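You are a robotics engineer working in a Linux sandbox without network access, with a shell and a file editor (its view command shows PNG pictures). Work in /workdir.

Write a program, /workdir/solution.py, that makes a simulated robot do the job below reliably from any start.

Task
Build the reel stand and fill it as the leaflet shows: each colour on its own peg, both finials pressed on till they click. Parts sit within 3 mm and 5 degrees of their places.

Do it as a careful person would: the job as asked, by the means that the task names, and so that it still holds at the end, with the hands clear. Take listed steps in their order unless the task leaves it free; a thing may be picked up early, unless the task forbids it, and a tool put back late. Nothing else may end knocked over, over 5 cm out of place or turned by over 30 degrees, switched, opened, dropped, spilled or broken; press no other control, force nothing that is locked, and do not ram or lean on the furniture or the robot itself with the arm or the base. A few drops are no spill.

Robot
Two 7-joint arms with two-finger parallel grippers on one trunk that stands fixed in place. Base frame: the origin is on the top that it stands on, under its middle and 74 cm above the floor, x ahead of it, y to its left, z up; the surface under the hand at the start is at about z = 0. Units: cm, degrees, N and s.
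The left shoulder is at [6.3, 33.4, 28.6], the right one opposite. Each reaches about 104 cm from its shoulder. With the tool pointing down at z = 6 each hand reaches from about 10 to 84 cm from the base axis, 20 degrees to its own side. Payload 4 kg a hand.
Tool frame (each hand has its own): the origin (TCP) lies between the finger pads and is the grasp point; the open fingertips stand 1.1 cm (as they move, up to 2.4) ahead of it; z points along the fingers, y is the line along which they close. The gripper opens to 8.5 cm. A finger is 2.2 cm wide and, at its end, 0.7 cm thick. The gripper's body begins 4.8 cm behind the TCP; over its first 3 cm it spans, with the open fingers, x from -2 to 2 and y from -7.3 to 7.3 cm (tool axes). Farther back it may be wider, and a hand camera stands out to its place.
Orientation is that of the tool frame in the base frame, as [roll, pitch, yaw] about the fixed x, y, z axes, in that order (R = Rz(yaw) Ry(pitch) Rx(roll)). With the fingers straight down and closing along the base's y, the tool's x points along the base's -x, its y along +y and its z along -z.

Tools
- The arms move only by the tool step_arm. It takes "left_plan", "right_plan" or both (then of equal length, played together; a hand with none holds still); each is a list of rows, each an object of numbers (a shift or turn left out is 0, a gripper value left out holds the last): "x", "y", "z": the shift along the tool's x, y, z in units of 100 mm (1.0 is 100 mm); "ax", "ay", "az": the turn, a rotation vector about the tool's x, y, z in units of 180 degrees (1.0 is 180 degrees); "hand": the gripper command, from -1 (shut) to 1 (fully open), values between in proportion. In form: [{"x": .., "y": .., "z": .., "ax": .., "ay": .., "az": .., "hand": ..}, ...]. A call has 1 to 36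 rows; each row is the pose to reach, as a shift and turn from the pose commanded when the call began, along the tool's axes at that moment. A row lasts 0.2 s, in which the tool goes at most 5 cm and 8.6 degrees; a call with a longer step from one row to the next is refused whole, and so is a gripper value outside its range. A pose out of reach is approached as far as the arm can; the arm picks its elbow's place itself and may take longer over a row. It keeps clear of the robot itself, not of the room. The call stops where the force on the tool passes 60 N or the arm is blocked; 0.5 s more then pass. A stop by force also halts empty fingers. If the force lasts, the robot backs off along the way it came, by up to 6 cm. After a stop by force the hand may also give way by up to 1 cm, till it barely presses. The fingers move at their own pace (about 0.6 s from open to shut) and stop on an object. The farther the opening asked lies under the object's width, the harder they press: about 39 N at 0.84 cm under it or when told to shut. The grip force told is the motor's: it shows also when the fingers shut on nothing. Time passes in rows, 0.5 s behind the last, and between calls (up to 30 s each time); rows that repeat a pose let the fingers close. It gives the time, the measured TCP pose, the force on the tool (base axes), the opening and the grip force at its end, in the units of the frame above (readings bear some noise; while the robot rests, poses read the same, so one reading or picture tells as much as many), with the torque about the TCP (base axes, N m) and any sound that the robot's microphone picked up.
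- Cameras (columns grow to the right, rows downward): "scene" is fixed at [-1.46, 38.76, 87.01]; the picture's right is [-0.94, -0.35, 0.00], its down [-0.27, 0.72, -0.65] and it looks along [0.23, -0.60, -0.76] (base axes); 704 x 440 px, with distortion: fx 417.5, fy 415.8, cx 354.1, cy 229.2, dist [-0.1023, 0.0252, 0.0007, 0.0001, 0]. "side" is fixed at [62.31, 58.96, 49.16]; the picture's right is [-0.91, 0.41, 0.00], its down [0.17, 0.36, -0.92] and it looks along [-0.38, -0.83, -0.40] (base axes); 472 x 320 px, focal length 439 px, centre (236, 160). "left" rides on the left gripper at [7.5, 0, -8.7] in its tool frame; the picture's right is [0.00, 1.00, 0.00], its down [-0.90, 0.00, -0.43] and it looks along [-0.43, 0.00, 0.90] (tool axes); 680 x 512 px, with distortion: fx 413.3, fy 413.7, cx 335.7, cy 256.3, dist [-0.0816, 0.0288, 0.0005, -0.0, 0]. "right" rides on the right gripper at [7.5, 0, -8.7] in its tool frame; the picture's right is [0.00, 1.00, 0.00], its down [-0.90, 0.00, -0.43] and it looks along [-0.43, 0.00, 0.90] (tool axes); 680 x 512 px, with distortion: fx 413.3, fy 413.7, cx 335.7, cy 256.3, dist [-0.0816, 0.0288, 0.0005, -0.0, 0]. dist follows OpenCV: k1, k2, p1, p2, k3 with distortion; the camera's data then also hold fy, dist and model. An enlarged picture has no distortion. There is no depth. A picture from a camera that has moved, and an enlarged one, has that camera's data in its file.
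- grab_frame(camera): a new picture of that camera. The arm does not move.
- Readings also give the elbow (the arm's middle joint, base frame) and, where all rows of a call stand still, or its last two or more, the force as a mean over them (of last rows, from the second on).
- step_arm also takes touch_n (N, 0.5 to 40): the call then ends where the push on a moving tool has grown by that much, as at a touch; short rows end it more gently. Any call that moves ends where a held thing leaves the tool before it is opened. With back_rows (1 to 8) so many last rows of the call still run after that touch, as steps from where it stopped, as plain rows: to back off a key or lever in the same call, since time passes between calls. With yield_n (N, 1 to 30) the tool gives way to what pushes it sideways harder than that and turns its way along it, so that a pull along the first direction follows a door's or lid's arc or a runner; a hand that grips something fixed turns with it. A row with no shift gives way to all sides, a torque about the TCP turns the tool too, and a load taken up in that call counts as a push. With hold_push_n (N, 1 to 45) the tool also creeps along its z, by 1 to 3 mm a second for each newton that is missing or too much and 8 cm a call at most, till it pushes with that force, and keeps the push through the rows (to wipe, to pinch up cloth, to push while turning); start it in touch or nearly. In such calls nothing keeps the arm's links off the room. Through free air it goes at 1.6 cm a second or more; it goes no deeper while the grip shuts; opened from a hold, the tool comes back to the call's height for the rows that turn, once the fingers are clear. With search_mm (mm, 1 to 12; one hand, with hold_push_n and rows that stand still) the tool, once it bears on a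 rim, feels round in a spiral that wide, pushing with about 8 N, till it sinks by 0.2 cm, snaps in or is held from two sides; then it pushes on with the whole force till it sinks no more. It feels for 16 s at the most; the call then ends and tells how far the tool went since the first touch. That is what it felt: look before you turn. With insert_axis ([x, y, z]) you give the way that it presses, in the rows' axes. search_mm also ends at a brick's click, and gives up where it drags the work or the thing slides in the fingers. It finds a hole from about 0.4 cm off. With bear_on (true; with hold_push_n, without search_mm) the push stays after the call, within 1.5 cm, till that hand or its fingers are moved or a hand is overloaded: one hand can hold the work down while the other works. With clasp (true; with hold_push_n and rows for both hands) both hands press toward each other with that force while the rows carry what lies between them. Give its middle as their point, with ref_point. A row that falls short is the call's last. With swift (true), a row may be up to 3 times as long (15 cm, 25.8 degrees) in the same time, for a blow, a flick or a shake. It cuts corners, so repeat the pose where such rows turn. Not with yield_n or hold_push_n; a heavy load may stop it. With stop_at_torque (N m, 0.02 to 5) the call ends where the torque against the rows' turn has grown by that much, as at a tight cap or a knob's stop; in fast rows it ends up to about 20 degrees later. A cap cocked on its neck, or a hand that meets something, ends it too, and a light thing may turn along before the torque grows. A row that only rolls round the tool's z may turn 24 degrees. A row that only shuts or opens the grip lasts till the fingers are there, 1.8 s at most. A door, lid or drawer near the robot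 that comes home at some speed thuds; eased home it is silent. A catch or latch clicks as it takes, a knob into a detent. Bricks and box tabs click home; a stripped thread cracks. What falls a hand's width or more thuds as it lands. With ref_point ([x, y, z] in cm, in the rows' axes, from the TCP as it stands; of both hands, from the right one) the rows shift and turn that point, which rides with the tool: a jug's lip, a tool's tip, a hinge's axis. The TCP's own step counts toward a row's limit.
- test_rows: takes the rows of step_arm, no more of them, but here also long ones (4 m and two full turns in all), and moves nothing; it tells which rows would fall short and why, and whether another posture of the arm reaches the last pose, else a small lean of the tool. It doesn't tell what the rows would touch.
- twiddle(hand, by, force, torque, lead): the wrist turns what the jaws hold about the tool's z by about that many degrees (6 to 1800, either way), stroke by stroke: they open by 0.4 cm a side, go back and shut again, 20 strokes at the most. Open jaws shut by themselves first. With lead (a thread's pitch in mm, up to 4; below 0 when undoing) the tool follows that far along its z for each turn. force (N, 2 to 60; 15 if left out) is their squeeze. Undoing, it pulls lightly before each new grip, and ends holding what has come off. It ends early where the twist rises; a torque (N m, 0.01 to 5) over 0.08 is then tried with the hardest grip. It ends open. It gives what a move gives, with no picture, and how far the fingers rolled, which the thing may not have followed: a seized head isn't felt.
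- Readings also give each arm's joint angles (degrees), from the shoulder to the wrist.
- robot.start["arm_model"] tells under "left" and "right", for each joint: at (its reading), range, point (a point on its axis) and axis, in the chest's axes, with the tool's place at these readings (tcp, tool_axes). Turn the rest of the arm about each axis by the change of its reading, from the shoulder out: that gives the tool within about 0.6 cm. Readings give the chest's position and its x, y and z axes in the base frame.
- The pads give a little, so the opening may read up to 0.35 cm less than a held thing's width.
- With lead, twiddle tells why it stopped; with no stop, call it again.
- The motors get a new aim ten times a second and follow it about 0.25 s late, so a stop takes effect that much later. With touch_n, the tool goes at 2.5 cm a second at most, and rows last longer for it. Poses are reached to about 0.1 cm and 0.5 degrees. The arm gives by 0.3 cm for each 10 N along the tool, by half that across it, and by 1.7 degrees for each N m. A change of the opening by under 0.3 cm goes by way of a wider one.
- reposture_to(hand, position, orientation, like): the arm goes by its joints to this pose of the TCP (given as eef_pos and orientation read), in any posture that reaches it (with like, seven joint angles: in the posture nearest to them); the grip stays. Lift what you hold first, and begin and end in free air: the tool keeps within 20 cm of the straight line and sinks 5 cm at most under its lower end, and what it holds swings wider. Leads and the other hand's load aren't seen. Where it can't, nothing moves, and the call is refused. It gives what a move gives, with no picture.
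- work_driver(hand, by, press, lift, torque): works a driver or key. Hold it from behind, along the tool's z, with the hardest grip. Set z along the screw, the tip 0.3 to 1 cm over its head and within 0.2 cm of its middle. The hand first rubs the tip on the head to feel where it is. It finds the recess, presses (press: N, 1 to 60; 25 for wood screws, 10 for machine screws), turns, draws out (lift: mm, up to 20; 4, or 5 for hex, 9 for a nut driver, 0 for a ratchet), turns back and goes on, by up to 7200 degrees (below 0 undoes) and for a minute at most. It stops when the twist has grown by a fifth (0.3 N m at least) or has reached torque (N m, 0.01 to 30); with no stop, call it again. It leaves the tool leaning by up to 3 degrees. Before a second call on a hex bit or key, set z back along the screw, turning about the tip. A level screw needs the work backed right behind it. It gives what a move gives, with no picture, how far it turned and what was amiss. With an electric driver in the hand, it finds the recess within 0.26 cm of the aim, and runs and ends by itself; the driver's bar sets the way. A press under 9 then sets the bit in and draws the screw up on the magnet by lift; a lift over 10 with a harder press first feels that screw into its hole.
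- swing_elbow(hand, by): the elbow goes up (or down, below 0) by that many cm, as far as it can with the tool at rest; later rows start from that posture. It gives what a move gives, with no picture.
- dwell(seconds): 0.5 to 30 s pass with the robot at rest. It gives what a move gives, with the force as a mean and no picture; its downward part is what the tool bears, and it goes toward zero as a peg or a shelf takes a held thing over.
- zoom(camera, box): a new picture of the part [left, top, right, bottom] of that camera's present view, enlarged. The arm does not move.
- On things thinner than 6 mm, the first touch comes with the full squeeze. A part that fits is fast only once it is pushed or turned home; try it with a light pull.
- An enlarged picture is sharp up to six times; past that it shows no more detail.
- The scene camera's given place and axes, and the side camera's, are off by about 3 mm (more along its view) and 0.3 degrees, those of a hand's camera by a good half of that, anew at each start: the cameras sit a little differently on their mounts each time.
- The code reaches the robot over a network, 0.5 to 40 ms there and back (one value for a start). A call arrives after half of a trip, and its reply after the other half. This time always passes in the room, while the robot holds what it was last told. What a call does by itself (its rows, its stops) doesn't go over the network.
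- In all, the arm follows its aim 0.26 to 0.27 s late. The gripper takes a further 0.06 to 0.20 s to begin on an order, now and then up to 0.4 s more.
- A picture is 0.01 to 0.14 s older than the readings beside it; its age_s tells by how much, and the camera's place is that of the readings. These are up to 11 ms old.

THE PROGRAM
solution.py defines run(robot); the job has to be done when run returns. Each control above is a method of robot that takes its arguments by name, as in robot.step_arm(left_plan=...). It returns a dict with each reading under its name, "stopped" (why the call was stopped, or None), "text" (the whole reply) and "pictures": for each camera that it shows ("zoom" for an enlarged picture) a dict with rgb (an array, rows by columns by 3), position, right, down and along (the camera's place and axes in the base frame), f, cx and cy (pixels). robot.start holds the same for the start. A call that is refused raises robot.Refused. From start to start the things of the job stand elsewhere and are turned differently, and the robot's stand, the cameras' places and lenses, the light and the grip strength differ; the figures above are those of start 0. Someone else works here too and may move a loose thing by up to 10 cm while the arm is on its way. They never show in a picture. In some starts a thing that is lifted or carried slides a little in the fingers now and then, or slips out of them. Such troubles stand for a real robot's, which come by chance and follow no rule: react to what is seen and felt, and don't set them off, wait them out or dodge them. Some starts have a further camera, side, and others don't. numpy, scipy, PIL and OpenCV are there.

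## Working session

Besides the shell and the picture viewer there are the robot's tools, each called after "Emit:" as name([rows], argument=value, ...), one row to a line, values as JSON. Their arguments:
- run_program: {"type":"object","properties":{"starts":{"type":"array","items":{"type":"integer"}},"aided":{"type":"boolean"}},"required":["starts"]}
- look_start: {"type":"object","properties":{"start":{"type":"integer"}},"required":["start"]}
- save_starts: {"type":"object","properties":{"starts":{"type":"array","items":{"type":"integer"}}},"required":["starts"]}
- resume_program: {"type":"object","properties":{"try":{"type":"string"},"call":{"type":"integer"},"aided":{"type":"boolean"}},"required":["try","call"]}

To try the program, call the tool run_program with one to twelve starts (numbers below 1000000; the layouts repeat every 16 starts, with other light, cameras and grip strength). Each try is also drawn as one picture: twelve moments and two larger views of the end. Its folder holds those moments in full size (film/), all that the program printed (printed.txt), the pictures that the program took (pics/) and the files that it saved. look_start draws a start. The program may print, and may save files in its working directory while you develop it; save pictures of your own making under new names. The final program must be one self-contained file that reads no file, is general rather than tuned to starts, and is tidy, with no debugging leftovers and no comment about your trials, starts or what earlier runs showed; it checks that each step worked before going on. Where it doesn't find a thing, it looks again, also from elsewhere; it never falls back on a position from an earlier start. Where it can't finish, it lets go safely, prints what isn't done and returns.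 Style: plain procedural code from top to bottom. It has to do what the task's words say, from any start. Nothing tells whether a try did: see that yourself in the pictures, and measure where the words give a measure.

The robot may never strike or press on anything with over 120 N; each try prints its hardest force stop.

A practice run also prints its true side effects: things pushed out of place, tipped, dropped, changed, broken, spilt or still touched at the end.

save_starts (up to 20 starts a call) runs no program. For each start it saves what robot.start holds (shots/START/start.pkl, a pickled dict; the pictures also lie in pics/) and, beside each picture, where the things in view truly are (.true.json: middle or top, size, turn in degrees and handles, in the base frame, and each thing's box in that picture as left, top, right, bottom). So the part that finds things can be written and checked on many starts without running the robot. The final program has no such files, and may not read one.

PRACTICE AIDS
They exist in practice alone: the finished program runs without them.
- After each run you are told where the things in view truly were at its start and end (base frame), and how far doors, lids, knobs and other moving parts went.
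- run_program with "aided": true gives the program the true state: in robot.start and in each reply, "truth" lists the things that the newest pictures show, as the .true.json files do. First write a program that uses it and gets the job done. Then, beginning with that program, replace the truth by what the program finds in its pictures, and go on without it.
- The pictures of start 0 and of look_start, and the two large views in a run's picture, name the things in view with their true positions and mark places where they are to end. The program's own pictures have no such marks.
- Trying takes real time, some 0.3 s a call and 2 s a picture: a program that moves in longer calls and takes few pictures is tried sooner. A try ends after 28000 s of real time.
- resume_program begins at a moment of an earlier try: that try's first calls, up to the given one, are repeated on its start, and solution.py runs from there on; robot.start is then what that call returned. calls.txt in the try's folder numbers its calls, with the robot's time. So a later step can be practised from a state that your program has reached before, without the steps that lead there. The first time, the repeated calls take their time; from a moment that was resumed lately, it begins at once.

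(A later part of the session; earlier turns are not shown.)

```bash
cd /workdir && cat src/50_survey.py src/60_planning.py
```

```text
# ------------------------------------------------------------------------------------------ looking around

LOOKOUT_HEIGHT = 38.0


def stand_pose():
    return THINGS[0]["pose"]


def park(robot, hand):
    """Takes this arm up and away from the stand."""
    arm = ARMS[hand]
    if arm["parked"]:
        return
    poses = np.array([tool_pose(carry(shift(*shoulder(hand)[:2]) @ turn(z=swing), [30, 0, 43]), swing + spin)
                      for swing in range(-80, 81, 10) for spin in (0, 90, -90)])
    merits = np.linalg.norm(poses[:, :2, 3] - [45, stand_pose()[1, 3]], axis=1) + SIDES[hand] * poses[:, 1, 3]
    free = clearance(hand, poses, arm["opening"], load_balls(hand)) > 3
    arm["parked"] = travel(robot, hand, poses[free][np.argsort(-merits[free], kind="stable")][:9])


def go(robot, hand, goals, opening=None):
    """Travels to one of the goals, once the other arm has made way."""
    park(robot, OTHER[hand])
    ARMS[hand]["parked"] = False
    return travel(robot, hand, goals, opening)


def lookouts(hand, points, weights, heading, earlier):
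    """Poses high over the table from which this hand's camera sees these points, each with its merit."""
    middle, foot = np.average(points, 0, weights), shoulder(hand)[:2]
    poses, merits = [], []
    for spin in range(-180, 180, 30):
        for pitch in (10, -5, 25):
            pose = tool_pose((0, 0, LOOKOUT_HEIGHT), heading + spin, pitch)
            camera = pose @ MOUNT
            spot = (middle - on_level(camera[:3, 3], camera[:3, :3] @ [0, -0.15, 1], 0))[:2] - foot
            pose[:2, 3] = foot + unit(spot) * np.clip(np.linalg.norm(spot), 28, 58)
            poses.append(pose)
            apart = min([gap_between(pose @ MOUNT, view["camera"]) for view in earlier] + [20])
            merits.append(apart / 40 - abs(spin) / 400 - abs(pitch - 10) / 200)
    poses = np.array(poses)
    free = (joint_room(hand, poses) > 3) & (poses[:, 0, 3] < 55)
    free[free] = clearance(hand, poses[free], ARMS[hand]["opening"], load_balls(hand), [OTHER[hand]]) > 3
    rated = []
    for pose, merit in zip(poses[free], np.array(merits)[free]):
        view = dict(WORLD["first"][hand], camera=pose @ MOUNT, tool=pose, other_arm=np.zeros((0, 4)))
        rated.append((merit + np.average(well_seen(view, points), weights=weights), hand, pose))
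    return rated


def well_seen(view, points):
    return in_sight(view, points, bodies() + WORLD["walls"]) & (unit(points - view["camera"][:3, 3])[:, 2] < -0.72)


def look_over(robot, hands, points, heading, weights=None, earlier=()):
    """A view of these points from above, apart from earlier ones, with the camera toward about this heading.

    None if there is no way.
    """
    rated = sorted((lookout for hand in hands for lookout in lookouts(hand, points, weights, heading, earlier)),
                   key=lambda lookout: -lookout[0])
    for hand in dict.fromkeys(hand for _, hand, _ in rated):
        poses = [pose for _, owner, pose in rated if owner == hand]
        if go(robot, hand, poses[:6], FULL_OPENING if ARMS[hand]["holds"] is None else None):
            return look(robot, hand)
    return None


def patch(x, y, half, z=3.0):
    """Points on a square, a little above the table."""
    steps = np.arange(-half, half + 0.1, 3)
    return np.array([[x + i, y + j, z] for i in steps for j in steps])


def search(robot, things, near, views):
    """Looks for these lost things patch by patch, first where the views haven't shown the table near this point.

    Once the work has begun, a thing may have fallen and upset others: then all of a patch is checked from three sides.
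    """
    table = patch(near[0], near[1], 72)
    table = table[(table[:, 0] > -6) & (table[:, 0] < 72)]
    for pose, solids in WORLD["walls"] + [(np.eye(4), TRUNK)] + bodies():
        table = table[distance_to(pose, solids, table) > 0.5]
    begun, kinds = THINGS[0]["state"] == "placed", dict.fromkeys(thing["kind"] for thing in things)
    weights = np.exp(-np.linalg.norm(table[:, :2] - near[:2], axis=1) / 14)
    for view in views:
        weights[well_seen(view, table)] *= 0.05
    for count in range(6):
        close = np.linalg.norm(table[::7, None] - table, axis=2) < 16
        chosen, fresh = close[(close @ weights).argmax()], []
        for heading in (90, -30, -150):
            if all(thing["state"] != "lost" for thing in things):
                return
            view = look_over(robot, ARMS, table[chosen], heading + 40 * count, weights[chosen], fresh)
            if view is not None:
                fresh.append(view)
                views.append(view)
                for some in () if begun else ([view], views):
                    claim(some, kinds)
        if begun and fresh:
            see_stand(min(fresh, key=lambda view: gap_between(view["camera"], stand_pose())))
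            see_things(fresh, THINGS[2:], np.average(table[chosen], 0, weights[chosen]))
        weights[chosen] *= 0.4
        for view in fresh:
            weights[well_seen(view, table)] *= 0.5


def survey(robot):
    """Finds the parts, the leaflet and the walls, and calibrates the cameras. False if there is no base."""
    views = list(WORLD["first"].values())
    find_walls(views)
    for hand, arm in ARMS.items():
        for _ in range(int(np.abs(postures(hand, arm["aim"][None])[0][0] - arm["joints"]).max() // 15) + 1):
            settle(robot, hand, aimed_pose(hand), 15)
    search(robot, THINGS[:1], stand_pose()[:3, 3], views)
    if THINGS[0]["state"] == "lost":
        return False
    x, y = stand_pose()[:2, 3]
    WORLD["left_end"] = y + 38
    for hand, ahead, aside, heading in (("left", 5, 12, 0), ("left", 5, 8, 90), ("left", 5, 32, 90), ("left", 0, 12, -90),
                                        ("right", 8, -10, 90), ("right", 8, -36, 90), ("right", 12, -20, 0),
                                        ("right", 5, -12, -100)):
        view = look_over(robot, [hand], patch(x + ahead, y + aside, 12, 8), heading)
        if view is not None:
            views.append(view)
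            find_walls(views)
    calibrate(views, THINGS[:1])
    WORLD["walls"] = []
    claim(views, ["leaflet", "cheek", "rail"])
    calibrate(views, THINGS[:1] + [thing for thing in THINGS[2:] if thing["state"] == "loose"])
    claim(views)
    find_walls(views)
    search(robot, THINGS, stand_pose()[:3, 3], views)
    left_end = WORLD["left_end"] = max(carry(pose, solids[:, :3])[:, 1].max() for pose, solids in bodies())
    WORLD["unknown"] = [(np.eye(4), np.array([box(-20, 80, left_end + 18, left_end + 90, 0, 34)])),
                        (np.eye(4), np.array([box(53, 80, left_end + 5, left_end + 20, 0, 27)]))]
    return True
# ------------------------------------------------------------------------------------------ choosing grasps

HOVER = 9.0
# The ways in which a part can rest on the table. From each, one move can turn it into an earlier one.
RESTS = {kind: [resting(kind, attitude) for attitude in [np.eye(4)] + attitudes] for kind, attitudes in
         {"cheek": [turn(y=90), turn(y=-90)], "rail": [turn(x=90)], "bar": [turn(y=90), turn(x=90)],
          "reel": [turn(y=90)], "finial": [turn(y=83.6)]}.items()}
# Grips on a part in one of its rests: the rest's number, the pads' middle (x, y) from the part's origin, the height of
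# their lowest corner, how far they reach past their middle, the camera's sides, the width, and how much it is avoided.
ALONG, ACROSS = (0, 180), (-90, 90)
GRIPS = {
    "cheek": [(0, 0, -0.3, 2.0, 1.5, [-90], 1.8, 0), (0, 0, 0, 3.0, 1.0, [-90], 1.8, 0.1),
              (0, 0, 2.7, 5.2, 1.1, [-90], 1.8, 0.15), (0, 0, POST_Y, 10.8, 1.3, [-90], 1.8, 0.4),
              (0, 0, POST_Y, 10.8, 1.3, ALONG, 2.0, 0.6)]
    + [(rest, side * x, y, 0.15, 0.5, sides, width, cost) for rest, side in ((1, 1), (2, -1)) for x, y, sides, width, cost in
       ((9.8, POST_Y, ALONG, 2.0, 1.0), (11.8, POST_Y, ALONG, 2.0, 1.1), (2.55, -2.7, ACROSS, 5.1, 1.3))],
    "rail": [(0, x, 0, 0.2, 0.5, [0], 3.6, cost) for x, cost in ((3, 0), (0, 0.2), (-3, 0.5), (8, 1.0), (-8, 1.2))]
    + [(0, x, 0, 1.5, 1.1, [90], 5.15, 0.8 + abs(x) / 15) for x in (0, 4.6, -4.6)]
    + [(1, x, -2.9, 0.3, 1.0, ACROSS, 5.15, 0.8 + abs(x) / 15) for x in (0, 4.6, -4.6)]
    + [(1, x, -0.6, 2.0, 0.8, ALONG, 1.2, 1.1 + abs(x) / 15) for x in (0, 4.6, -4.6, 9, -9)],
    "bar": [(0, 4.6, 0, 0.4, 0.9, [0], 1.8, 0), (0, 7, 0, 0.4, 0.9, [0], 1.8, 0.4), (0, 4.6, 0, 1.2, 0.5, [0], 1.8, 0.5)]
    + [(0, x, 0, 0.3, 0.6, [0], 1.8, 0.9 + abs(x) / 30) for x in (0, -5, 9.5, -9.5)]
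    + [(2, x, -1.1, 0.15, 0.5, ALONG, 2.2, 1.0 + abs(x) / 30) for x in (0, 5, -5, 9.5, -9.5)],
    "reel": [(0, 0, 0, 2.0, 1.2, [0], 2.9, 0), (0, 0, 0, 2.8, 0.8, [0], 2.9, 0.2), (1, 2.2, 0, 0.25, 1.0, [0], 2.9, 0.5),
             (1, 3.2, 0, 0.5, 0.7, ALONG, 2.9, 0.6), (1, 2.2, 0, 0.8, 0.7, [90], 4.4, 0.9)],
    "finial": [(0, 0, 0, 0.5, 1.2, [0], 2.16, 0), (0, 0, 0, 1.3, 0.5, [0], 2.16, 0.6), (1, 1.8, 0, 0.05, 0.5, ALONG, 2.16, 0.8)],
}
PITCHES = (0, 12, -12, 24, -24, 36, -36, 48, -48, 60, -60)
BEST_PITCH = {"bar": -24}  # From there the camera sees both ends of it.
BEST_HOLD = 1.7


def grasps_of(kind):
    """The tool's poses in a part's frame, each with its cost and its width, the cheapest first."""
    found = []
    for number, x, y, low, reach, sides, width, cost in GRIPS[kind]:
        hand, rest = np.vstack([finger_balls(width + 1), HAND_BALLS]), RESTS[kind][number]
        for heading, pitch in ((heading, pitch) for heading in sides for pitch in PITCHES):
            height = low + reach * np.cos(np.radians(pitch)) + 1.1 * abs(np.sin(np.radians(pitch)))
            pads = tool_pose((x + rest[0, 3], y + rest[1, 3], height), heading, pitch)
            pose = inverse(rest) @ pads @ shift(z=reach - fingertip(width))
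            if (distance_to(np.eye(4), SOLIDS[kind], carry(pose, hand[:, :3])) - hand[:, 3]).min() > 0.3:
                found.append((cost + abs(pitch - BEST_PITCH.get(kind, 0)) / 120 + (pitch < 0) * 0.05, width, pose))
    return sorted(found, key=lambda grasp: grasp[0])


GRASPS = {kind: grasps_of(kind) for kind in GRIPS}


def gaps_above(hand, poses, opening, thing, place):
    """For each pose on the part at this place, the hand's least clearance there and on its way up."""
    chain = np.array([backed_off(pose, height) for pose in poses for height in (0, 1.2, 2.5, 4.5, 6.5, HOVER)])
    gaps = clearance(hand, chain, opening, but=[thing, OTHER[hand]])
    if thing["kind"] not in ROUND:
        balls = np.vstack([finger_balls(opening + 0.5), HAND_BALLS])
        points = balls[:, :3] @ chain[:, :3, :3].swapaxes(1, 2) + chain[:, None, :3, 3]
        gaps[(distance_to(place, SOLIDS[thing["kind"]], points) - balls[:, 3]).min(1) < 0.05] = -1
    return gaps.reshape(len(poses), -1).min(1)


def best_hold(hand, place, grasp, opening, thing):
    """The merit and the twin of the best way to hold a part at this place; the merit is negative if there is none."""
    twins = TWINS[thing["kind"]]
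    poses = place @ twins @ grasp
    able = (poses[:, 2, 2] < -0.45) & (np.abs(poses[:, 2, 1]) < 0.72)
    able[able] = joint_room(hand, poses[able]) > 0
    if not able.any():
        return -1, None
    twins, poses = twins[able], poses[able]
    hovers = np.array([backed_off(pose, HOVER) for pose in poses])
    rooms, gaps = np.minimum(joint_room(hand, poses), joint_room(hand, hovers)), gaps_above(hand, poses, opening, thing, place)
    shown = unhidden(poses[0, :3, 3], (hovers @ MOUNT)[:, :3, 3], bodies([thing]) + [(np.eye(4), TRUNK)], 0.5)
    merits = (2 * np.minimum(gaps, 0.5) + 0.02 * np.minimum(gaps, 3) + 0.3 * shown + 0.05 * np.minimum(rooms, 6)
              + 0.001 * rooms - np.abs(postures(hand, poses)[0][:, 6]) / 3000) * (1 - np.abs(poses[:, 2, 1]) / 2)
    merits[(gaps < 0.05) | (rooms < 0)] = -1
    return merits.max(), twins[merits.argmax()]


def plan_move(thing, start, goal, holds):
    """The best hand and grasp to take a part from one place to another, or None. Holds already rated are kept in holds."""
    best = {"merit": -np.inf}
    for number, (cost, width, grasp) in enumerate(GRASPS[thing["kind"]]):
        for hand in ARMS:
            merit, twins = 2 * BEST_HOLD - 2 * cost - 0.5 * ARMS[hand]["parked"], []
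            for place, opening in ((start, width + 0.7), (goal, width + 0.5)):
                if merit > best["merit"] and (hand, number) not in thing["failed"]:
                    key = (place.tobytes(), hand, number, opening)
                    if key not in holds:
                        holds[key] = best_hold(hand, place, grasp, opening, thing)
                    merit += holds[key][0] - BEST_HOLD if holds[key][0] > 0 else -np.inf
                    twins.append(holds[key][1])
            if len(twins) == 2 and merit > best["merit"]:
                best = {"hand": hand, "width": width, "grasp": grasp, "take_twin": twins[0], "give_twin": twins[1],
                        "merit": merit, "key": (hand, number)}
    return best if "hand" in best else None


def free_spots(thing, rest, near, count):
    """So many poses for a part in this rest on free places of the table, the more the nearer to this point."""
    balls = BALLS[thing["kind"]]
    spots = patch(near[0], near[1], 45, 0)
    spots = spots[(spots[:, 0] > 12) & (spots[:, 0] < 62) & (spots[:, 1] < WORLD["left_end"])]
    turns = [turn(z=yaw) @ rest for yaw in ([0] if thing["kind"] in ROUND and upright(rest) else range(0, 360, 45))]
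    poses = np.array([shift(*spot) @ one for spot in spots[np.argsort(np.linalg.norm(spots[:, :2] - near[:2], axis=1))]
                      for one in turns])
    points = balls[:, :3] @ poses[:, :3, :3].swapaxes(1, 2) + poses[:, None, :3, 3]
    for pose, solids in obstacles([thing]) + [(shift(y=WORLD["left_end"] + 8), np.array([box(-99, 99, 0, 99, -9, 99)]))]:
        free = (distance_to(pose, solids, points) - balls[:, 3]).min(1) > 3
        poses, points = poses[free], points[free]
    return poses[np.unique((np.linspace(0, 1, count, False) ** 2 * len(poses)).astype(int))[:len(poses)]]


def plan_stopover(thing, goal):
    """A spot on the table that brings a part a move nearer to its goal, and the plan to put it there."""
    start, rests, holds = thing["pose"], RESTS[thing["kind"]], {}
    best_merit, best = -np.inf, (None, None)
    for number, rest in enumerate(rests[:1] if upright(start) else rests):
        for rank, spot in enumerate(free_spots(thing, rest, start[:3, 3], 50)):
            plan = plan_move(thing, start, spot, holds)
            merit = -np.inf if plan is None else plan["merit"] - rank / 60 - number
            if merit + 2 * BEST_HOLD <= best_merit:
                continue
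            nexts = [shift(*spot[:2, 3]) @ turn(z=yaw) @ earlier for earlier in rests[:number] for yaw in (0, 90, 180, 270)]
            onward = next(filter(None, (plan_move(thing, spot, place, holds) for place in nexts or [goal])), {"merit": -9})
            if merit + onward["merit"] > best_merit:
                best_merit, best = merit + onward["merit"], (spot, plan)
        if best_merit > (-5 if number else -np.inf):
            break
    return best


def widest_opening(hand, pose, width, thing):
    for extra in (2.4, 1.6, 1.0, 0.7):
        if gaps_above(hand, [pose], width + extra, thing, thing["pose"])[0] > extra / 4:
            break
    return width + extra
```

```bash
cd /workdir && cat src/70_handling.py src/80_begin.py
```

```text
# ------------------------------------------------------------------------------------------ taking and placing

# How far over its seat each part first meets what it goes onto, and how far off it a part may seem that is home.
ENTRIES = {"cheek": BASE_TOP - SLOT_FLOOR, "rail": PIN_LENGTH, "reel": PEG_TOP - RAIL_TOP, "bar": PIN_TOP - POST_TOP,
           "finial": PIN_TOP - POST_TOP - BAR_TOP}
LEEWAYS = {"cheek": 0.42, "rail": 0.4, "reel": 0.8, "bar": 0.7, "finial": 1.0}
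# A cheek goes into its slot heel first: its height over the rim, its shift along the slot, and its tilt.
CHEEK_ENTRY = ((0.45, -0.25, -2), (-0.1, -0.25, -2), (-0.1, 0.1, -2), (-0.35, 0.06, 0))


def rise(robot, hand, height, pace=2.0, **options):
    return glide(robot, hand, shift(z=height) @ aimed_pose(hand), pace, **options)


def take(robot, thing, plan):
    """Looks at a part from close by, grips it and lifts it. False if the plan has to be made anew."""
    hand, width, arm = plan["hand"], plan["width"], ARMS[plan["hand"]]
    grasp = plan["take_twin"] @ plan["grasp"]
    planned = thing["pose"] @ grasp
    clear_of_top = carry(thing["pose"], BALLS[thing["kind"]][:, :3])[:, 2].max() + 5 - planned[2, 3]
    if not go(robot, hand, [backed_off(planned, height) for height in (max(HOVER, clear_of_top), HOVER)], width + 2.4):
        thing["failed"].append(plan["key"])
        return False
    see_things([look(robot, hand)], [thing])
    pose = thing["pose"] @ grasp
    if (thing["state"] != "loose" or np.abs(carry(pose, HAND_BALLS[:, :3]) - carry(planned, HAND_BALLS[:, :3])).max() > 1
            or gaps_above(hand, [pose], width + 0.7, thing, thing["pose"])[0] < 0):
        return False
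    above = backed_off(pose, gap_between(aimed_pose(hand), planned))
    follow(robot, hand, paced([aimed_pose(hand), above], 0.5) + [above], widest_opening(hand, pose, width, thing))
    if not glide(robot, hand, backed_off(pose, 0.3), 1.0, touch_n=5)["stopped"]:
        settle(robot, hand, pose)
        set_opening(robot, hand, 0)
        if -0.6 < arm["opening"] - width < 0.2:
            thing.update(state="held", clicked=False, in_hand=inverse(hand_pose(hand)) @ thing["pose"] @ plan["take_twin"])
            arm["holds"] = thing
            learn_load(look(robot, hand))
            rise(robot, hand, 5)
            return True
        set_opening(robot, hand, max(arm["opening"], width) + 0.8)
    thing["failed"].append(plan["key"])
    glide(robot, hand, above)
    see_things([look(robot, hand)], [thing])
    return False


def release(robot, hand, width, state):
    """Lets the held part go where it stands, and lifts the hand off it."""
    arm = ARMS[hand]
    thing, arm["holds"] = arm["holds"], None
    thing.update(state=state, pose=hand_pose(hand) @ thing["in_hand"])
    set_opening(robot, hand, min(widest_opening(hand, hand_pose(hand), width, thing), width + 1.6))
    glide(robot, hand, backed_off(aimed_pose(hand), HOVER))


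def set_down(robot, plan, spot):
    """Puts the held part on a free spot of the table. False if there is no way there."""
    hand, thing = plan["hand"], ARMS[plan["hand"]]["holds"]
    place = spot @ plan["give_twin"]
    if not go(robot, hand, [shift(z=5) @ place @ inverse(thing["in_hand"])]):
        return False
    see_load(look(robot, hand))
    settle(robot, hand, shift(z=4) @ place @ inverse(thing["in_hand"]))
    if not rise(robot, hand, -3.4, 1.0, touch_n=3)["stopped"]:
        rise(robot, hand, -1.4, 0.2, touch_n=3)
    release(robot, hand, plan["width"], "loose")
    thing.update(pose=spot, failed=[])
    see_things([look(robot, hand)], [thing])
    return True


def put_away(robot, plan):
    """Puts the held part on the nearest free spot, or else on whatever is under it."""
    hand, thing = plan["hand"], ARMS[plan["hand"]]["holds"]
    for rest in RESTS[thing["kind"]]:
        for spot in free_spots(thing, rest, hand_pose(hand)[:3, 3], 60):
            merit, twin = best_hold(hand, spot, inverse(thing["in_hand"]), plan["width"] + 1.6, thing)
            if merit > 0.8 and set_down(robot, dict(plan, give_twin=twin), spot):
                return
    rise(robot, hand, -hand_pose(hand)[2, 3], 0.5, touch_n=3)
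    release(robot, hand, plan["width"], "lost")


def seat_pose(step):
    """Where a step's part belongs, by where the parts that carry it were last seen."""
    places = [under["thing"]["pose"] @ inverse(under["seat"]) @ step["seat"] for under in step["on"]]
    left, right = carry(places[0], [-SLOT_X, 0, 0]), carry(places[-1], [SLOT_X, 0, 0])
    return shift(*(left + right) / 2) @ turn(z=bearing(*(right - left)[:2]))


def over_seat(step, plan, height, lean=np.eye(4)):
    """The tool's pose that holds the part this high over its seat, and off it by the lean."""
    return (shift(z=height) @ seat_pose(step) @ lean @ plan["give_twin"]
            @ inverse(ARMS[plan["hand"]]["holds"]["in_hand"]))


def heights_left(step, plan):
    """How far the held part stands over its seat, where that is least and where it is most."""
    points = BALLS[step["kind"]][:, :3]
    held = hand_pose(plan["hand"]) @ ARMS[plan["hand"]]["holds"]["in_hand"]
    heights = (carry(held, points) - carry(seat_pose(step) @ plan["give_twin"], points))[:, 2]
    return heights.min(), heights.max()


def feel_for_hole(robot, hand):
    """Bears lightly straight down and feels around till the held part sinks."""
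    pose = aimed_pose(hand)
    follow(robot, hand, [pose] * 8, hold_push_n=8, search_mm=3, insert_axis=(-pose[2, :3]).tolist())
    ARMS[hand]["aim"] = ARMS[hand]["reading"]


def lower_home(robot, step, plan, attempt):
    """Lowers the held part from just over its seat, harder where it sticks. True if it goes home."""
    hand, kind, entry = plan["hand"], step["kind"], ENTRIES[step["kind"]]
    thing, may_feel = ARMS[hand]["holds"], kind in ROUND or attempt > 1
    for height, along, tilt in CHEEK_ENTRY if kind == "cheek" else ((0.15, 0, 0), (-0.2, 0, 0)):
        lean = shift(y=along + 0.12 * (attempt % 3) * (along > 0)) @ turn(x=tilt)
        settle(robot, hand, over_seat(step, plan, entry + height, lean))
    for force in (7, 14, 22, 30) if kind == "finial" else (4, 8, 14):
        rise(robot, hand, -heights_left(step, plan)[0] - 0.3 - force / 33, 0.25, touch_n=force)
        seen, (least, most) = see_load(look(robot, hand)), heights_left(step, plan)
        dbg("left", least, most, thing["clicked"])
        if thing["clicked"] if kind == "finial" else seen and most < 0.4:
            return True
        on_rim = least > entry - 0.45
        if not seen or most - least > 0.45 or on_rim and not may_feel:
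            return False
        if on_rim:
            feel_for_hole(robot, hand)
            may_feel = False
    return most < 0.2


def insert(robot, step, plan):
    """Carries the held part over its seat and lowers it home. False if that fails."""
    hand, entry = plan["hand"], ENTRIES[step["kind"]]
    hover, carriers = entry + 3 if step["kind"] in ROUND else HOVER, [under["thing"] for under in step["on"]]
    for attempt in range(6):
        if not go(robot, hand, [over_seat(step, plan, hover)]):
            return False
        view = look(robot, hand)
        if not see_load(view):
            return False
        if not see_stand(view, 0.5, carriers):
            view = look_over(robot, [hand], patch(*stand_pose()[:2, 3], 15), 130 * attempt)
            if view is not None:
                see_stand(view)
        elif gap_between(hand_pose(hand), over_seat(step, plan, hover)) < 0.8:
            glide(robot, hand, over_seat(step, plan, entry + 1.2), 1.5)
            settle(robot, hand, over_seat(step, plan, entry + 0.7))
            view = look(robot, hand)
            if (see_load(view) and see_stand(view, 0.06, carriers)
                    and gap_between(hand_pose(hand), over_seat(step, plan, entry + 0.7)) < 0.8
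                    and lower_home(robot, step, plan, attempt)):
                return True
            rise(robot, hand, hover - heights_left(step, plan)[0], 1.0)
    return False


def seated(views, step):
    """Whether the views show the step's part home on its seat."""
    thing, kind, pose = step["thing"], step["kind"], seat_pose(step)
    spread = (0.04, 0.04, 0.5, 2 * (kind == "cheek"), 2 * (kind in ("rail", "bar")), 0)
    motion, doubt, share, count = fit_parts(views, [(kind, pose)], bodies([thing]), pose, spread, (0.5, 0.25, 0.1))
    points = carry(pose, BALLS[kind][:, :3])
    proud = (carry(motion, points) - points)[:, 2].max()
    dbg("seated", step["name"], (motion @ pose - pose)[:3, 3], turn_of(motion), float(proud), doubt[2:5], float(share), count)
    return share > 0.45 and proud < LEEWAYS[kind]
# ------------------------------------------------------------------------------------------ the job


def begin(reply):
    """Sets up what is known before the first move."""
    THINGS[:] = [{"kind": kind, "state": "lost", "pose": shift(30), "tint": None, "failed": [], "searches": 0,
                  "clicked": False} for kind, count in COUNTS.items() for _ in range(count)]
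    for hand in SIDES:
        ARMS[hand] = {"bias": np.zeros(3), "offset": np.zeros(3), "mount": np.eye(4), "holds": None, "parked": False}
    note(reply)
    for arm in ARMS.values():
        arm["aim"] = arm["reading"]
    WORLD.update(walls=[], bounds=[], left_end=150, unknown=[(np.eye(4), np.array([box(15, 80, -150, 150, -50, 29)]))],
                 first={hand: make_view(hand, reply["pictures"][hand]) for hand in SIDES})


def leaflet_steps():
    """The leaflet's steps in their order, each with its seat in the stand's frame and the steps that it rests on."""
    def step(name, kind, seat, on):
        return {"name": name, "kind": kind, "seat": seat, "on": on, "thing": None, "moves": 0}

    base = dict(step("base", "base", np.eye(4), []), thing=THINGS[0])
    cheeks = [step(f"{side} cheek", "cheek", shift(-sign * SLOT_X, 0, SLOT_FLOOR), [base]) for side, sign in SIDES.items()]
    rails = [step(f"{row} rail", "rail", shift(0, y, SLOT_FLOOR + z), cheeks)
             for row, (y, z) in zip(("top", "middle", "bottom"), STEPS)]
    reels = [step(f"{colour} reel", "reel", rails[i // 4]["seat"] @ shift(PEGS_X[i % 4], 0, RAIL_TOP), [rails[i // 4]])
             for i, colour in enumerate(TINTS)]
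    bar = step("top bar", "bar", shift(0, POST_Y, SLOT_FLOOR + POST_TOP), cheeks)
    finials = [step(f"{side} finial", "finial", cheek["seat"] @ shift(0, POST_Y, POST_TOP + BAR_TOP), [cheek])
               for side, cheek in zip(SIDES, cheeks)]
    return cheeks + rails[::-1] + reels + [bar] + finials


def candidates(step):
    """The loose parts that can serve for a step; those that have fallen go before the others."""
    things = things_of(step["kind"], "loose")
    if step["kind"] == "reel":
        reels = [reel for reel in things_of("reel") if reel["tint"] is not None]
        costs = np.array([[((reel["tint"] - tint) ** 2).sum() for reel in reels] for tint in TINTS.values()])
        things = [reels[j] for i, j in zip(*linear_sum_assignment(costs))
                  if step["name"].startswith(list(TINTS)[i]) and reels[j]["state"] == "loose"]
    return [thing for thing in things if not upright(thing["pose"])] or things


def choose(step, goal):
    """The part that is best taken to this goal, and the plan for it (None if it needs a new grip on the way)."""
    plans = [(thing, plan_move(thing, thing["pose"], goal, {}) if upright(thing["pose"]) else None)
             for thing in candidates(step)]
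    return max(plans, key=lambda pair: -99 if pair[1] is None else pair[1]["merit"], default=(None, None))


def choose_front(steps):
    """The base is the same both ways round: its front is the side toward the robot, unless that cramps the arms."""
    options = []
    for pose in (stand_pose(), stand_pose() @ turn(z=180)):
        before = [dict(thing) for thing in THINGS]
        merit = 2 * pose[0, 1]
        for step in steps:
            thing, plan = choose(step, pose @ step["seat"])
            merit += -3 if plan is None else plan["merit"]
            if thing is not None:
                thing.update(state="placed", pose=pose @ step["seat"])
        for thing, saved in zip(THINGS, before):
            thing.update(saved)
        options.append((merit, pose))
    THINGS[0].update(state="placed", pose=max(options, key=lambda option: option[0])[1])


def neighbours(thing):
    """The loose parts that lie close to this one, the closest first."""
    balls = carried_balls(thing["pose"], BALLS[thing["kind"]])
    gaps = [((distance_to(other["pose"], SOLIDS[other["kind"]], balls[:, :3]) - balls[:, 3]).min(), other)
            for other in THINGS[2:] if other["state"] == "loose" and other is not thing]
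    return [other for gap, other in sorted(gaps, key=lambda pair: pair[0]) if gap < 2.8]


def rearrange(robot, thing, goal):
    """Puts a part where it can be gripped better, or else moves away one that hems it in. False if neither can be done."""
    for one in [thing] + neighbours(thing):
        spot, plan = plan_stopover(one, goal if one is thing else one["pose"])
        if plan is not None:
            dbg("STEP", "shift", one["kind"], plan["hand"], plan["key"], one["pose"][:3, 3], one["pose"][2, :3], spot[:3, 3], spot[2, :3])
            if take(robot, one, plan) and not set_down(robot, plan, spot):
                put_away(robot, plan)
            return True
    tried, thing["failed"] = thing["failed"], []
    return bool(tried)


def advance(robot, step):
    """Makes the next move toward having a step's part on its seat. False if there is none to make."""
    for thing in THINGS[2:]:
        if thing["state"] == "lost" and thing["searches"] < (1 if candidates(step) else 2):
            thing["searches"] += 1
            search(robot, [thing], thing["pose"][:3, 3] + 2 * (thing["searches"] - 1), [])
            return True
    seat, kind = seat_pose(step), step["kind"]
    for thing in candidates(step):
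        if misfit(kind, thing["pose"], seat) < LEEWAYS[kind] and (thing["clicked"] or kind != "finial"):
            dbg("home", step["name"], float(misfit(kind, thing["pose"], seat)))
            step["thing"] = thing
            thing.update(state="placed", pose=seat)
            return True
    thing, plan = choose(step, seat)
    if plan is None:
        return thing is not None and rearrange(robot, thing, seat)
    dbg("STEP", step["name"], plan["hand"], plan["key"], thing["pose"][:2, 3], None)
    if not take(robot, thing, plan):
        return True
    if not insert(robot, step, plan):
        put_away(robot, plan)
        thing["failed"].append(plan["key"])
        return True
    release(robot, plan["hand"], plan["width"], "placed")
    step["thing"] = thing
    thing.update(pose=seat_pose(step), clicked=True)
    view = look(robot, plan["hand"])
    if not (see_stand(view) and seated([view], step)):
        thing["state"] = "lost"
    return True


def check_all(robot):
    """Looks at the finished stand from three sides for parts that have left their seats since they were put there."""
    views = []
    for heading in (90, -30, -150):
        view = look_over(robot, ARMS, patch(*stand_pose()[:2, 3], 9, 15), heading, None, views)
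        if view is not None and see_stand(view):
            views.append(view)
    if len(views) > 1:
        see_things(views, [], stand_pose()[:3, 3])


def undone(steps):
    """The steps whose parts aren't on their seats, or no longer are."""
    for step in steps:
        if step["thing"] is not None and step["thing"]["state"] != "placed":
            step["thing"] = None
    return [step for step in steps if step["thing"] is None]


def build(robot, steps):
    """Works on the first step that isn't done, till there is none or it gets no further."""
    while undone(steps):
        step = undone(steps)[0]
        step["moves"] += 1
        try:
            if step["moves"] > 25 or not advance(robot, step):
                return
        except Slipped as slip:
            hand = slip.args[0]
            print(f"A part slipped out of the {hand} hand at the step: {step['name']}.")
            set_opening(robot, hand, 2.0)
            glide(robot, hand, backed_off(aimed_pose(hand), 12), 1.5)


def run(robot):
    begin(robot.start)
    steps = leaflet_steps()
    if survey(robot):
        choose_front(steps)
        build(robot, steps)
    if not undone(steps):
        check_all(robot)
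        build(robot, steps)
    for hand in ARMS:
        park(robot, hand)
    left = ", ".join(step["name"] for step in undone(steps))
    print(f"Not done: {left}." if left else "The reel stand is built and filled.")
```

```bash
cd /workdir/dev && cat ed.py build.py sv.py x_inject.py t43.py; ls ../runs | tail -30; df -h /workdir | tail -1
```

```text
import re
def sub(name,old,new,count=1):
    import glob; path=glob.glob('/workdir/src/%s*'%name)[0]
    s=open(path).read(); assert old in s,(path,old); open(path,'w').write(s.replace(old,new,count))
def setdef(new,after=None):
    """replace (or add after another) top-level functions by name"""
    import glob
    for block in re.split(r'\n\n\n(?=def )',new.strip('\n')):
        name=re.match(r'def (\w+)',block).group(1); done=False
        for target,keep in ((name,False),(after,True)):
            for path in sorted(glob.glob('/workdir/src/*.py')):
                s=open(path).read(); m=re.search(r'^def %s\(.*?(?=\n\n\n|\n*\Z)'%target,s,re.S|re.M)
                if m and not done:
                    open(path,'w').write(s[:m.start()]+(m.group(0)+'\n\n\n' if keep else '')+block+s[m.end():]); done=True
        assert done,name
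        after=name
def deldef(name):
    import glob
    for path in sorted(glob.glob('/workdir/src/*.py')):
        s=open(path).read(); t=re.sub(r'^def %s\(.*?(\n\n\n|\n*\Z)'%name,'',s,flags=re.S|re.M)
        if t!=s: open(path,'w').write(t); return
    assert 0,name
"""build.py [final | extra.py]: src/*.py -> core.py and solution.py"""
import glob,sys,re
src='\n\n\n'.join(open(f).read().strip('\n') for f in sorted(glob.glob('/workdir/src/*.py')))+'\n'
open('/workdir/dev/core.py','w').write(src+"\ndef dbg(*a):\n    if VERBOSE: print('  #',*['%.2f' % v if isinstance(v, float) else v for v in a])\nVERBOSE=True\n")
if sys.argv[1:]==['final']:
    src=re.sub(r'^ *dbg\(.*\n','',src,flags=re.M)
else:
    src+=''.join(open(f).read() for f in sys.argv[1:])+open('/workdir/dev/wrap.py').read()
compile(src,'solution.py','exec')
open('/workdir/solution.py','w').write(src)
from logs import *
import core
from core import *
import time
np.set_printoptions(precision=2,suppress=True,linewidth=200)
def load(n, run=None, with_start=True):
    L=read(run or survey_run(n)); st=dec(L[0][2]); begin(st)
    views=[make_view(h,st['pictures'][h]) for h in SIDES] if with_start else []
    truth={t['name']:t for t in st.get('truth',[])}
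    for nm,kw,r in L[1:]:
        if not isinstance(r,dict): continue
        if 'time' in r and 'left_eef_pos' in r: note(r)
        for t in r.get('truth') or []: truth[t['name']]=t
        if nm=='grab_frame': views.append(make_view(kw['camera'],dec(r)['pictures'][kw['camera']]))
    return views,truth
def draw(view,parts,scale=1,others=()):
    im=cv2.resize(view['rgb'],None,fx=scale,fy=scale,interpolation=cv2.INTER_CUBIC)
    for kind,pose in parts:
        e=shown_edges(view,kind,pose,[(p,SOLIDS[k]) for k,p in parts if p is not pose]+list(others))
        if not len(e): continue
        px=to_pixels(view,edge_points(e,inverse(view['camera'])@pose)[0])
        for u,v in (px+0.5)*scale-0.5: cv2.circle(im,(int(round(u)),int(round(v))),int(scale>1.6),(0,255,255),-1)
    return im
def all_views(run):
    L=read(run); st=dec(L[0][2]); begin(st); views=[]
    for k,(nm,kw,r) in enumerate(L):
        if not isinstance(r,dict) or k==0: continue
        if 'left_eef_pos' in r: note(r)
        if nm in('grab_frame','zoom'):
            v=make_view(kw['camera'],list(dec(r)['pictures'].values())[0]); v['call']=k; views.append(v)
    return views
def found(n):
    views,truth=load(n)
    th,room,cal=pickle.load(open('/workdir/dev/found%d.pkl'%n,'rb'))
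    THINGS[:]=th; WORLD.update(room)
    for h in cal: ARMS[h].update(offset=cal[h][0],mount=cal[h][1])
    for v in views: calibrated(v)
    return views,truth
def states(run):
    f=open('/workdir/runs/%s/states.pkl'%run,'rb'); out={}
    while True:
        try: s=pickle.load(f)
        except EOFError: return out
        out[s[0],s[1]]=pickle.dumps(s[2:])
def restore(L,S,n,tag=''):
    """state just after picture n was taken; gives the view and the callers' step/plan"""
    th,ar,w,loc=pickle.loads(S[n,tag]); THINGS[:]=th; ARMS.update(ar); WORLD.update(w)
    for v in WORLD['first'].values(): v['rgb']=np.zeros((512,680,3),np.uint8)
    if L[n][0]!='grab_frame': return None,loc
    h=L[n][1]['camera']; view=make_view(h,dec(L[n][2])['pictures'][h]); ARMS[h]['bias']=ARMS[h]['reading'][:3,3]-view['tool'][:3,3]
    return view,loc
def draw_hits(view,kind,pose,others,scale=2.5,gain=3,gamma=.7,pad=14):
    e=shown_edges(view,kind,pose,others); P=inverse(view['camera'])@pose; pt=edge_points(e,P)[0]; px=to_pixels(view,pt); a,nn,st=find_edges(view,e,P,2.5)
    im=cv2.resize((255*(view['rgb']/255.)**gamma).astype(np.uint8),None,fx=scale,fy=scale,interpolation=cv2.INTER_CUBIC)
    for p,q,s in zip(px,a,st):
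        A=tuple(np.round((p+.5)*scale-.5).astype(int).tolist()); B=tuple(np.round((p+gain*(q-p)+.5)*scale-.5).astype(int).tolist())
        if s<.5: cv2.circle(im,A,2,(0,0,255),-1)
        else: cv2.line(im,A,B,(0,255,0) if np.linalg.norm(p-q)<1 else (255,0,0),1); cv2.circle(im,A,1,(255,255,0),-1)
    lo=np.maximum((px.min(0)-pad)*scale,0).astype(int); hi=((px.max(0)+pad)*scale).astype(int)
    return im[lo[1]:hi[1],lo[0]:hi[0]]
def row(ims):
    h=max(i.shape[0] for i in ims); return np.hstack([np.pad(i,((0,h-i.shape[0]),(0,4),(0,0))) for i in ims])


# ---- practice only: lets parts fall on purpose to test the recovery
_take, _settle = take, settle
_INJ = {'count': -1, 'rng': None, 'done': 0}
CHANCE = {'cheek': .45, 'rail': .35, 'reel': .17, 'bar': .6, 'finial': .45}
def take(robot, thing, plan):
    if _INJ['rng'] is None: _INJ['rng'] = np.random.default_rng(int(robot.start['pictures']['left']['rgb'].sum()))
    _INJ['count'] = -1
    ok = _take(robot, thing, plan)
    if ok and not thing.get('dropped') and _INJ['rng'].random() < CHANCE[thing['kind']]: _INJ['count'] = int(_INJ['rng'].integers(0, 5))
    return ok
def settle(robot, hand, goal, swing=60):
    import sys
    thing = ARMS[hand]['holds']
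    if thing is not None and _INJ['count'] >= 0 and sys._getframe(1).f_code.co_name == '<genexpr>':
        _INJ['count'] -= 1
        if _INJ['count'] < 0:
            thing['dropped'] = True
            a = aimed_pose(hand); n = max(4, int(gap_between(a, goal) / 1.5), int(np.linalg.norm(turn_of(inverse(a) @ goal)) / 6) + 1)
            dbg('DROP', thing['kind'], (a @ thing['in_hand'])[:3, 3])
            follow(robot, hand, [blend(a, goal, (i + 1) / n) for i in range(n)], min(ARMS[hand]['opening'] + 1.2, 8.5))
            set_opening(robot, hand, 0)
    return _settle(robot, hand, goal, swing)
"""why no way: run call(step snapshot or picture)"""
from sv import *
import sys
def why(hand,goal,opening):
    start, load = aimed_pose(hand), load_balls(hand)
    a = to_polar(hand, start, ARMS[hand]["joints"][6]); b = to_polar(hand, goal, postures(hand, goal[None])[0][0, 6])
    print(' a',a.round(0),'b',b.round(0),'ends',clearance(hand, np.array([start, goal]), opening, load),joint_room(hand,np.array([start,goal])),'other',hand_pose(OTHER[hand])[:3,3].round(0),'w/o other',clearance(hand, np.array([start, goal]), opening, load,[OTHER[hand]]))
    for rise,bulge in ((8,0),(20,0),(32,0),(20,-8),(20,8)):
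        poses=np.concatenate(way_by(hand,a,b,min(a[2],b[2])+rise,bulge,-2)); J=postures(hand,poses)[0]; r=np.minimum(J-JOINT_LOW,JOINT_HIGH-J); g=clearance(hand,poses,opening,load); g2=clearance(hand,poses,opening,load,[OTHER[hand]])
        print('   ',rise,bulge,'room %.0f j%d'%(r.min(),r.min(0).argmin()+1),'gap %.1f/%.1f at'%(g.min(),g2.min()),poses[g.argmin(),:3,3].round(0))
    print('   way',plan_way(hand,goal,opening) is not None)
for a in sys.argv[1:]:
    run,n=a.split(':'); run='015_start'+run; n=int(n); L,S=read(run),states(run)
    if (n,'step') in S:
        v,loc=restore(L,S,n,'step'); plan=loc['plan']; hand=plan['hand']; th=choose(loc['step'],seat_pose(loc['step']))[0]
        goal=backed_off(th['pose']@plan['take_twin']@plan['grasp'],HOVER); op=plan['width']+2.4
    else:
        while (n,'') not in S or not any(a['holds'] for a in (restore(L,S,n) and ARMS.values())): n+=1
        v,loc=restore(L,S,n); plan=loc['plan']; hand=plan['hand']; ARMS[hand]['aim']=shift(z=5)@ARMS[hand]['aim']; k=loc['step']['kind']
        goal=over_seat(loc['step'],plan,ENTRIES[k]+3 if k in ROUND else HOVER); op=ARMS[hand]['opening']
    print(a,n,hand,plan['key']); why(hand,goal,op)
008_start5
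008_start6
008_start7
008_start8
008_start9
009_start12
009_start13
009_start14
009_start15
010_start0
011_start0
012_start0
012_start2
012_start4
013_start0
013_start10
013_start13
013_start2
013_start4
013_start7
014_start1
014_start2
014_start3
014_start7
015_start11
015_start12
015_start5
015_start6
015_start8
015_start9
/dev/vda        252G  4.3G   77G   6% /
```

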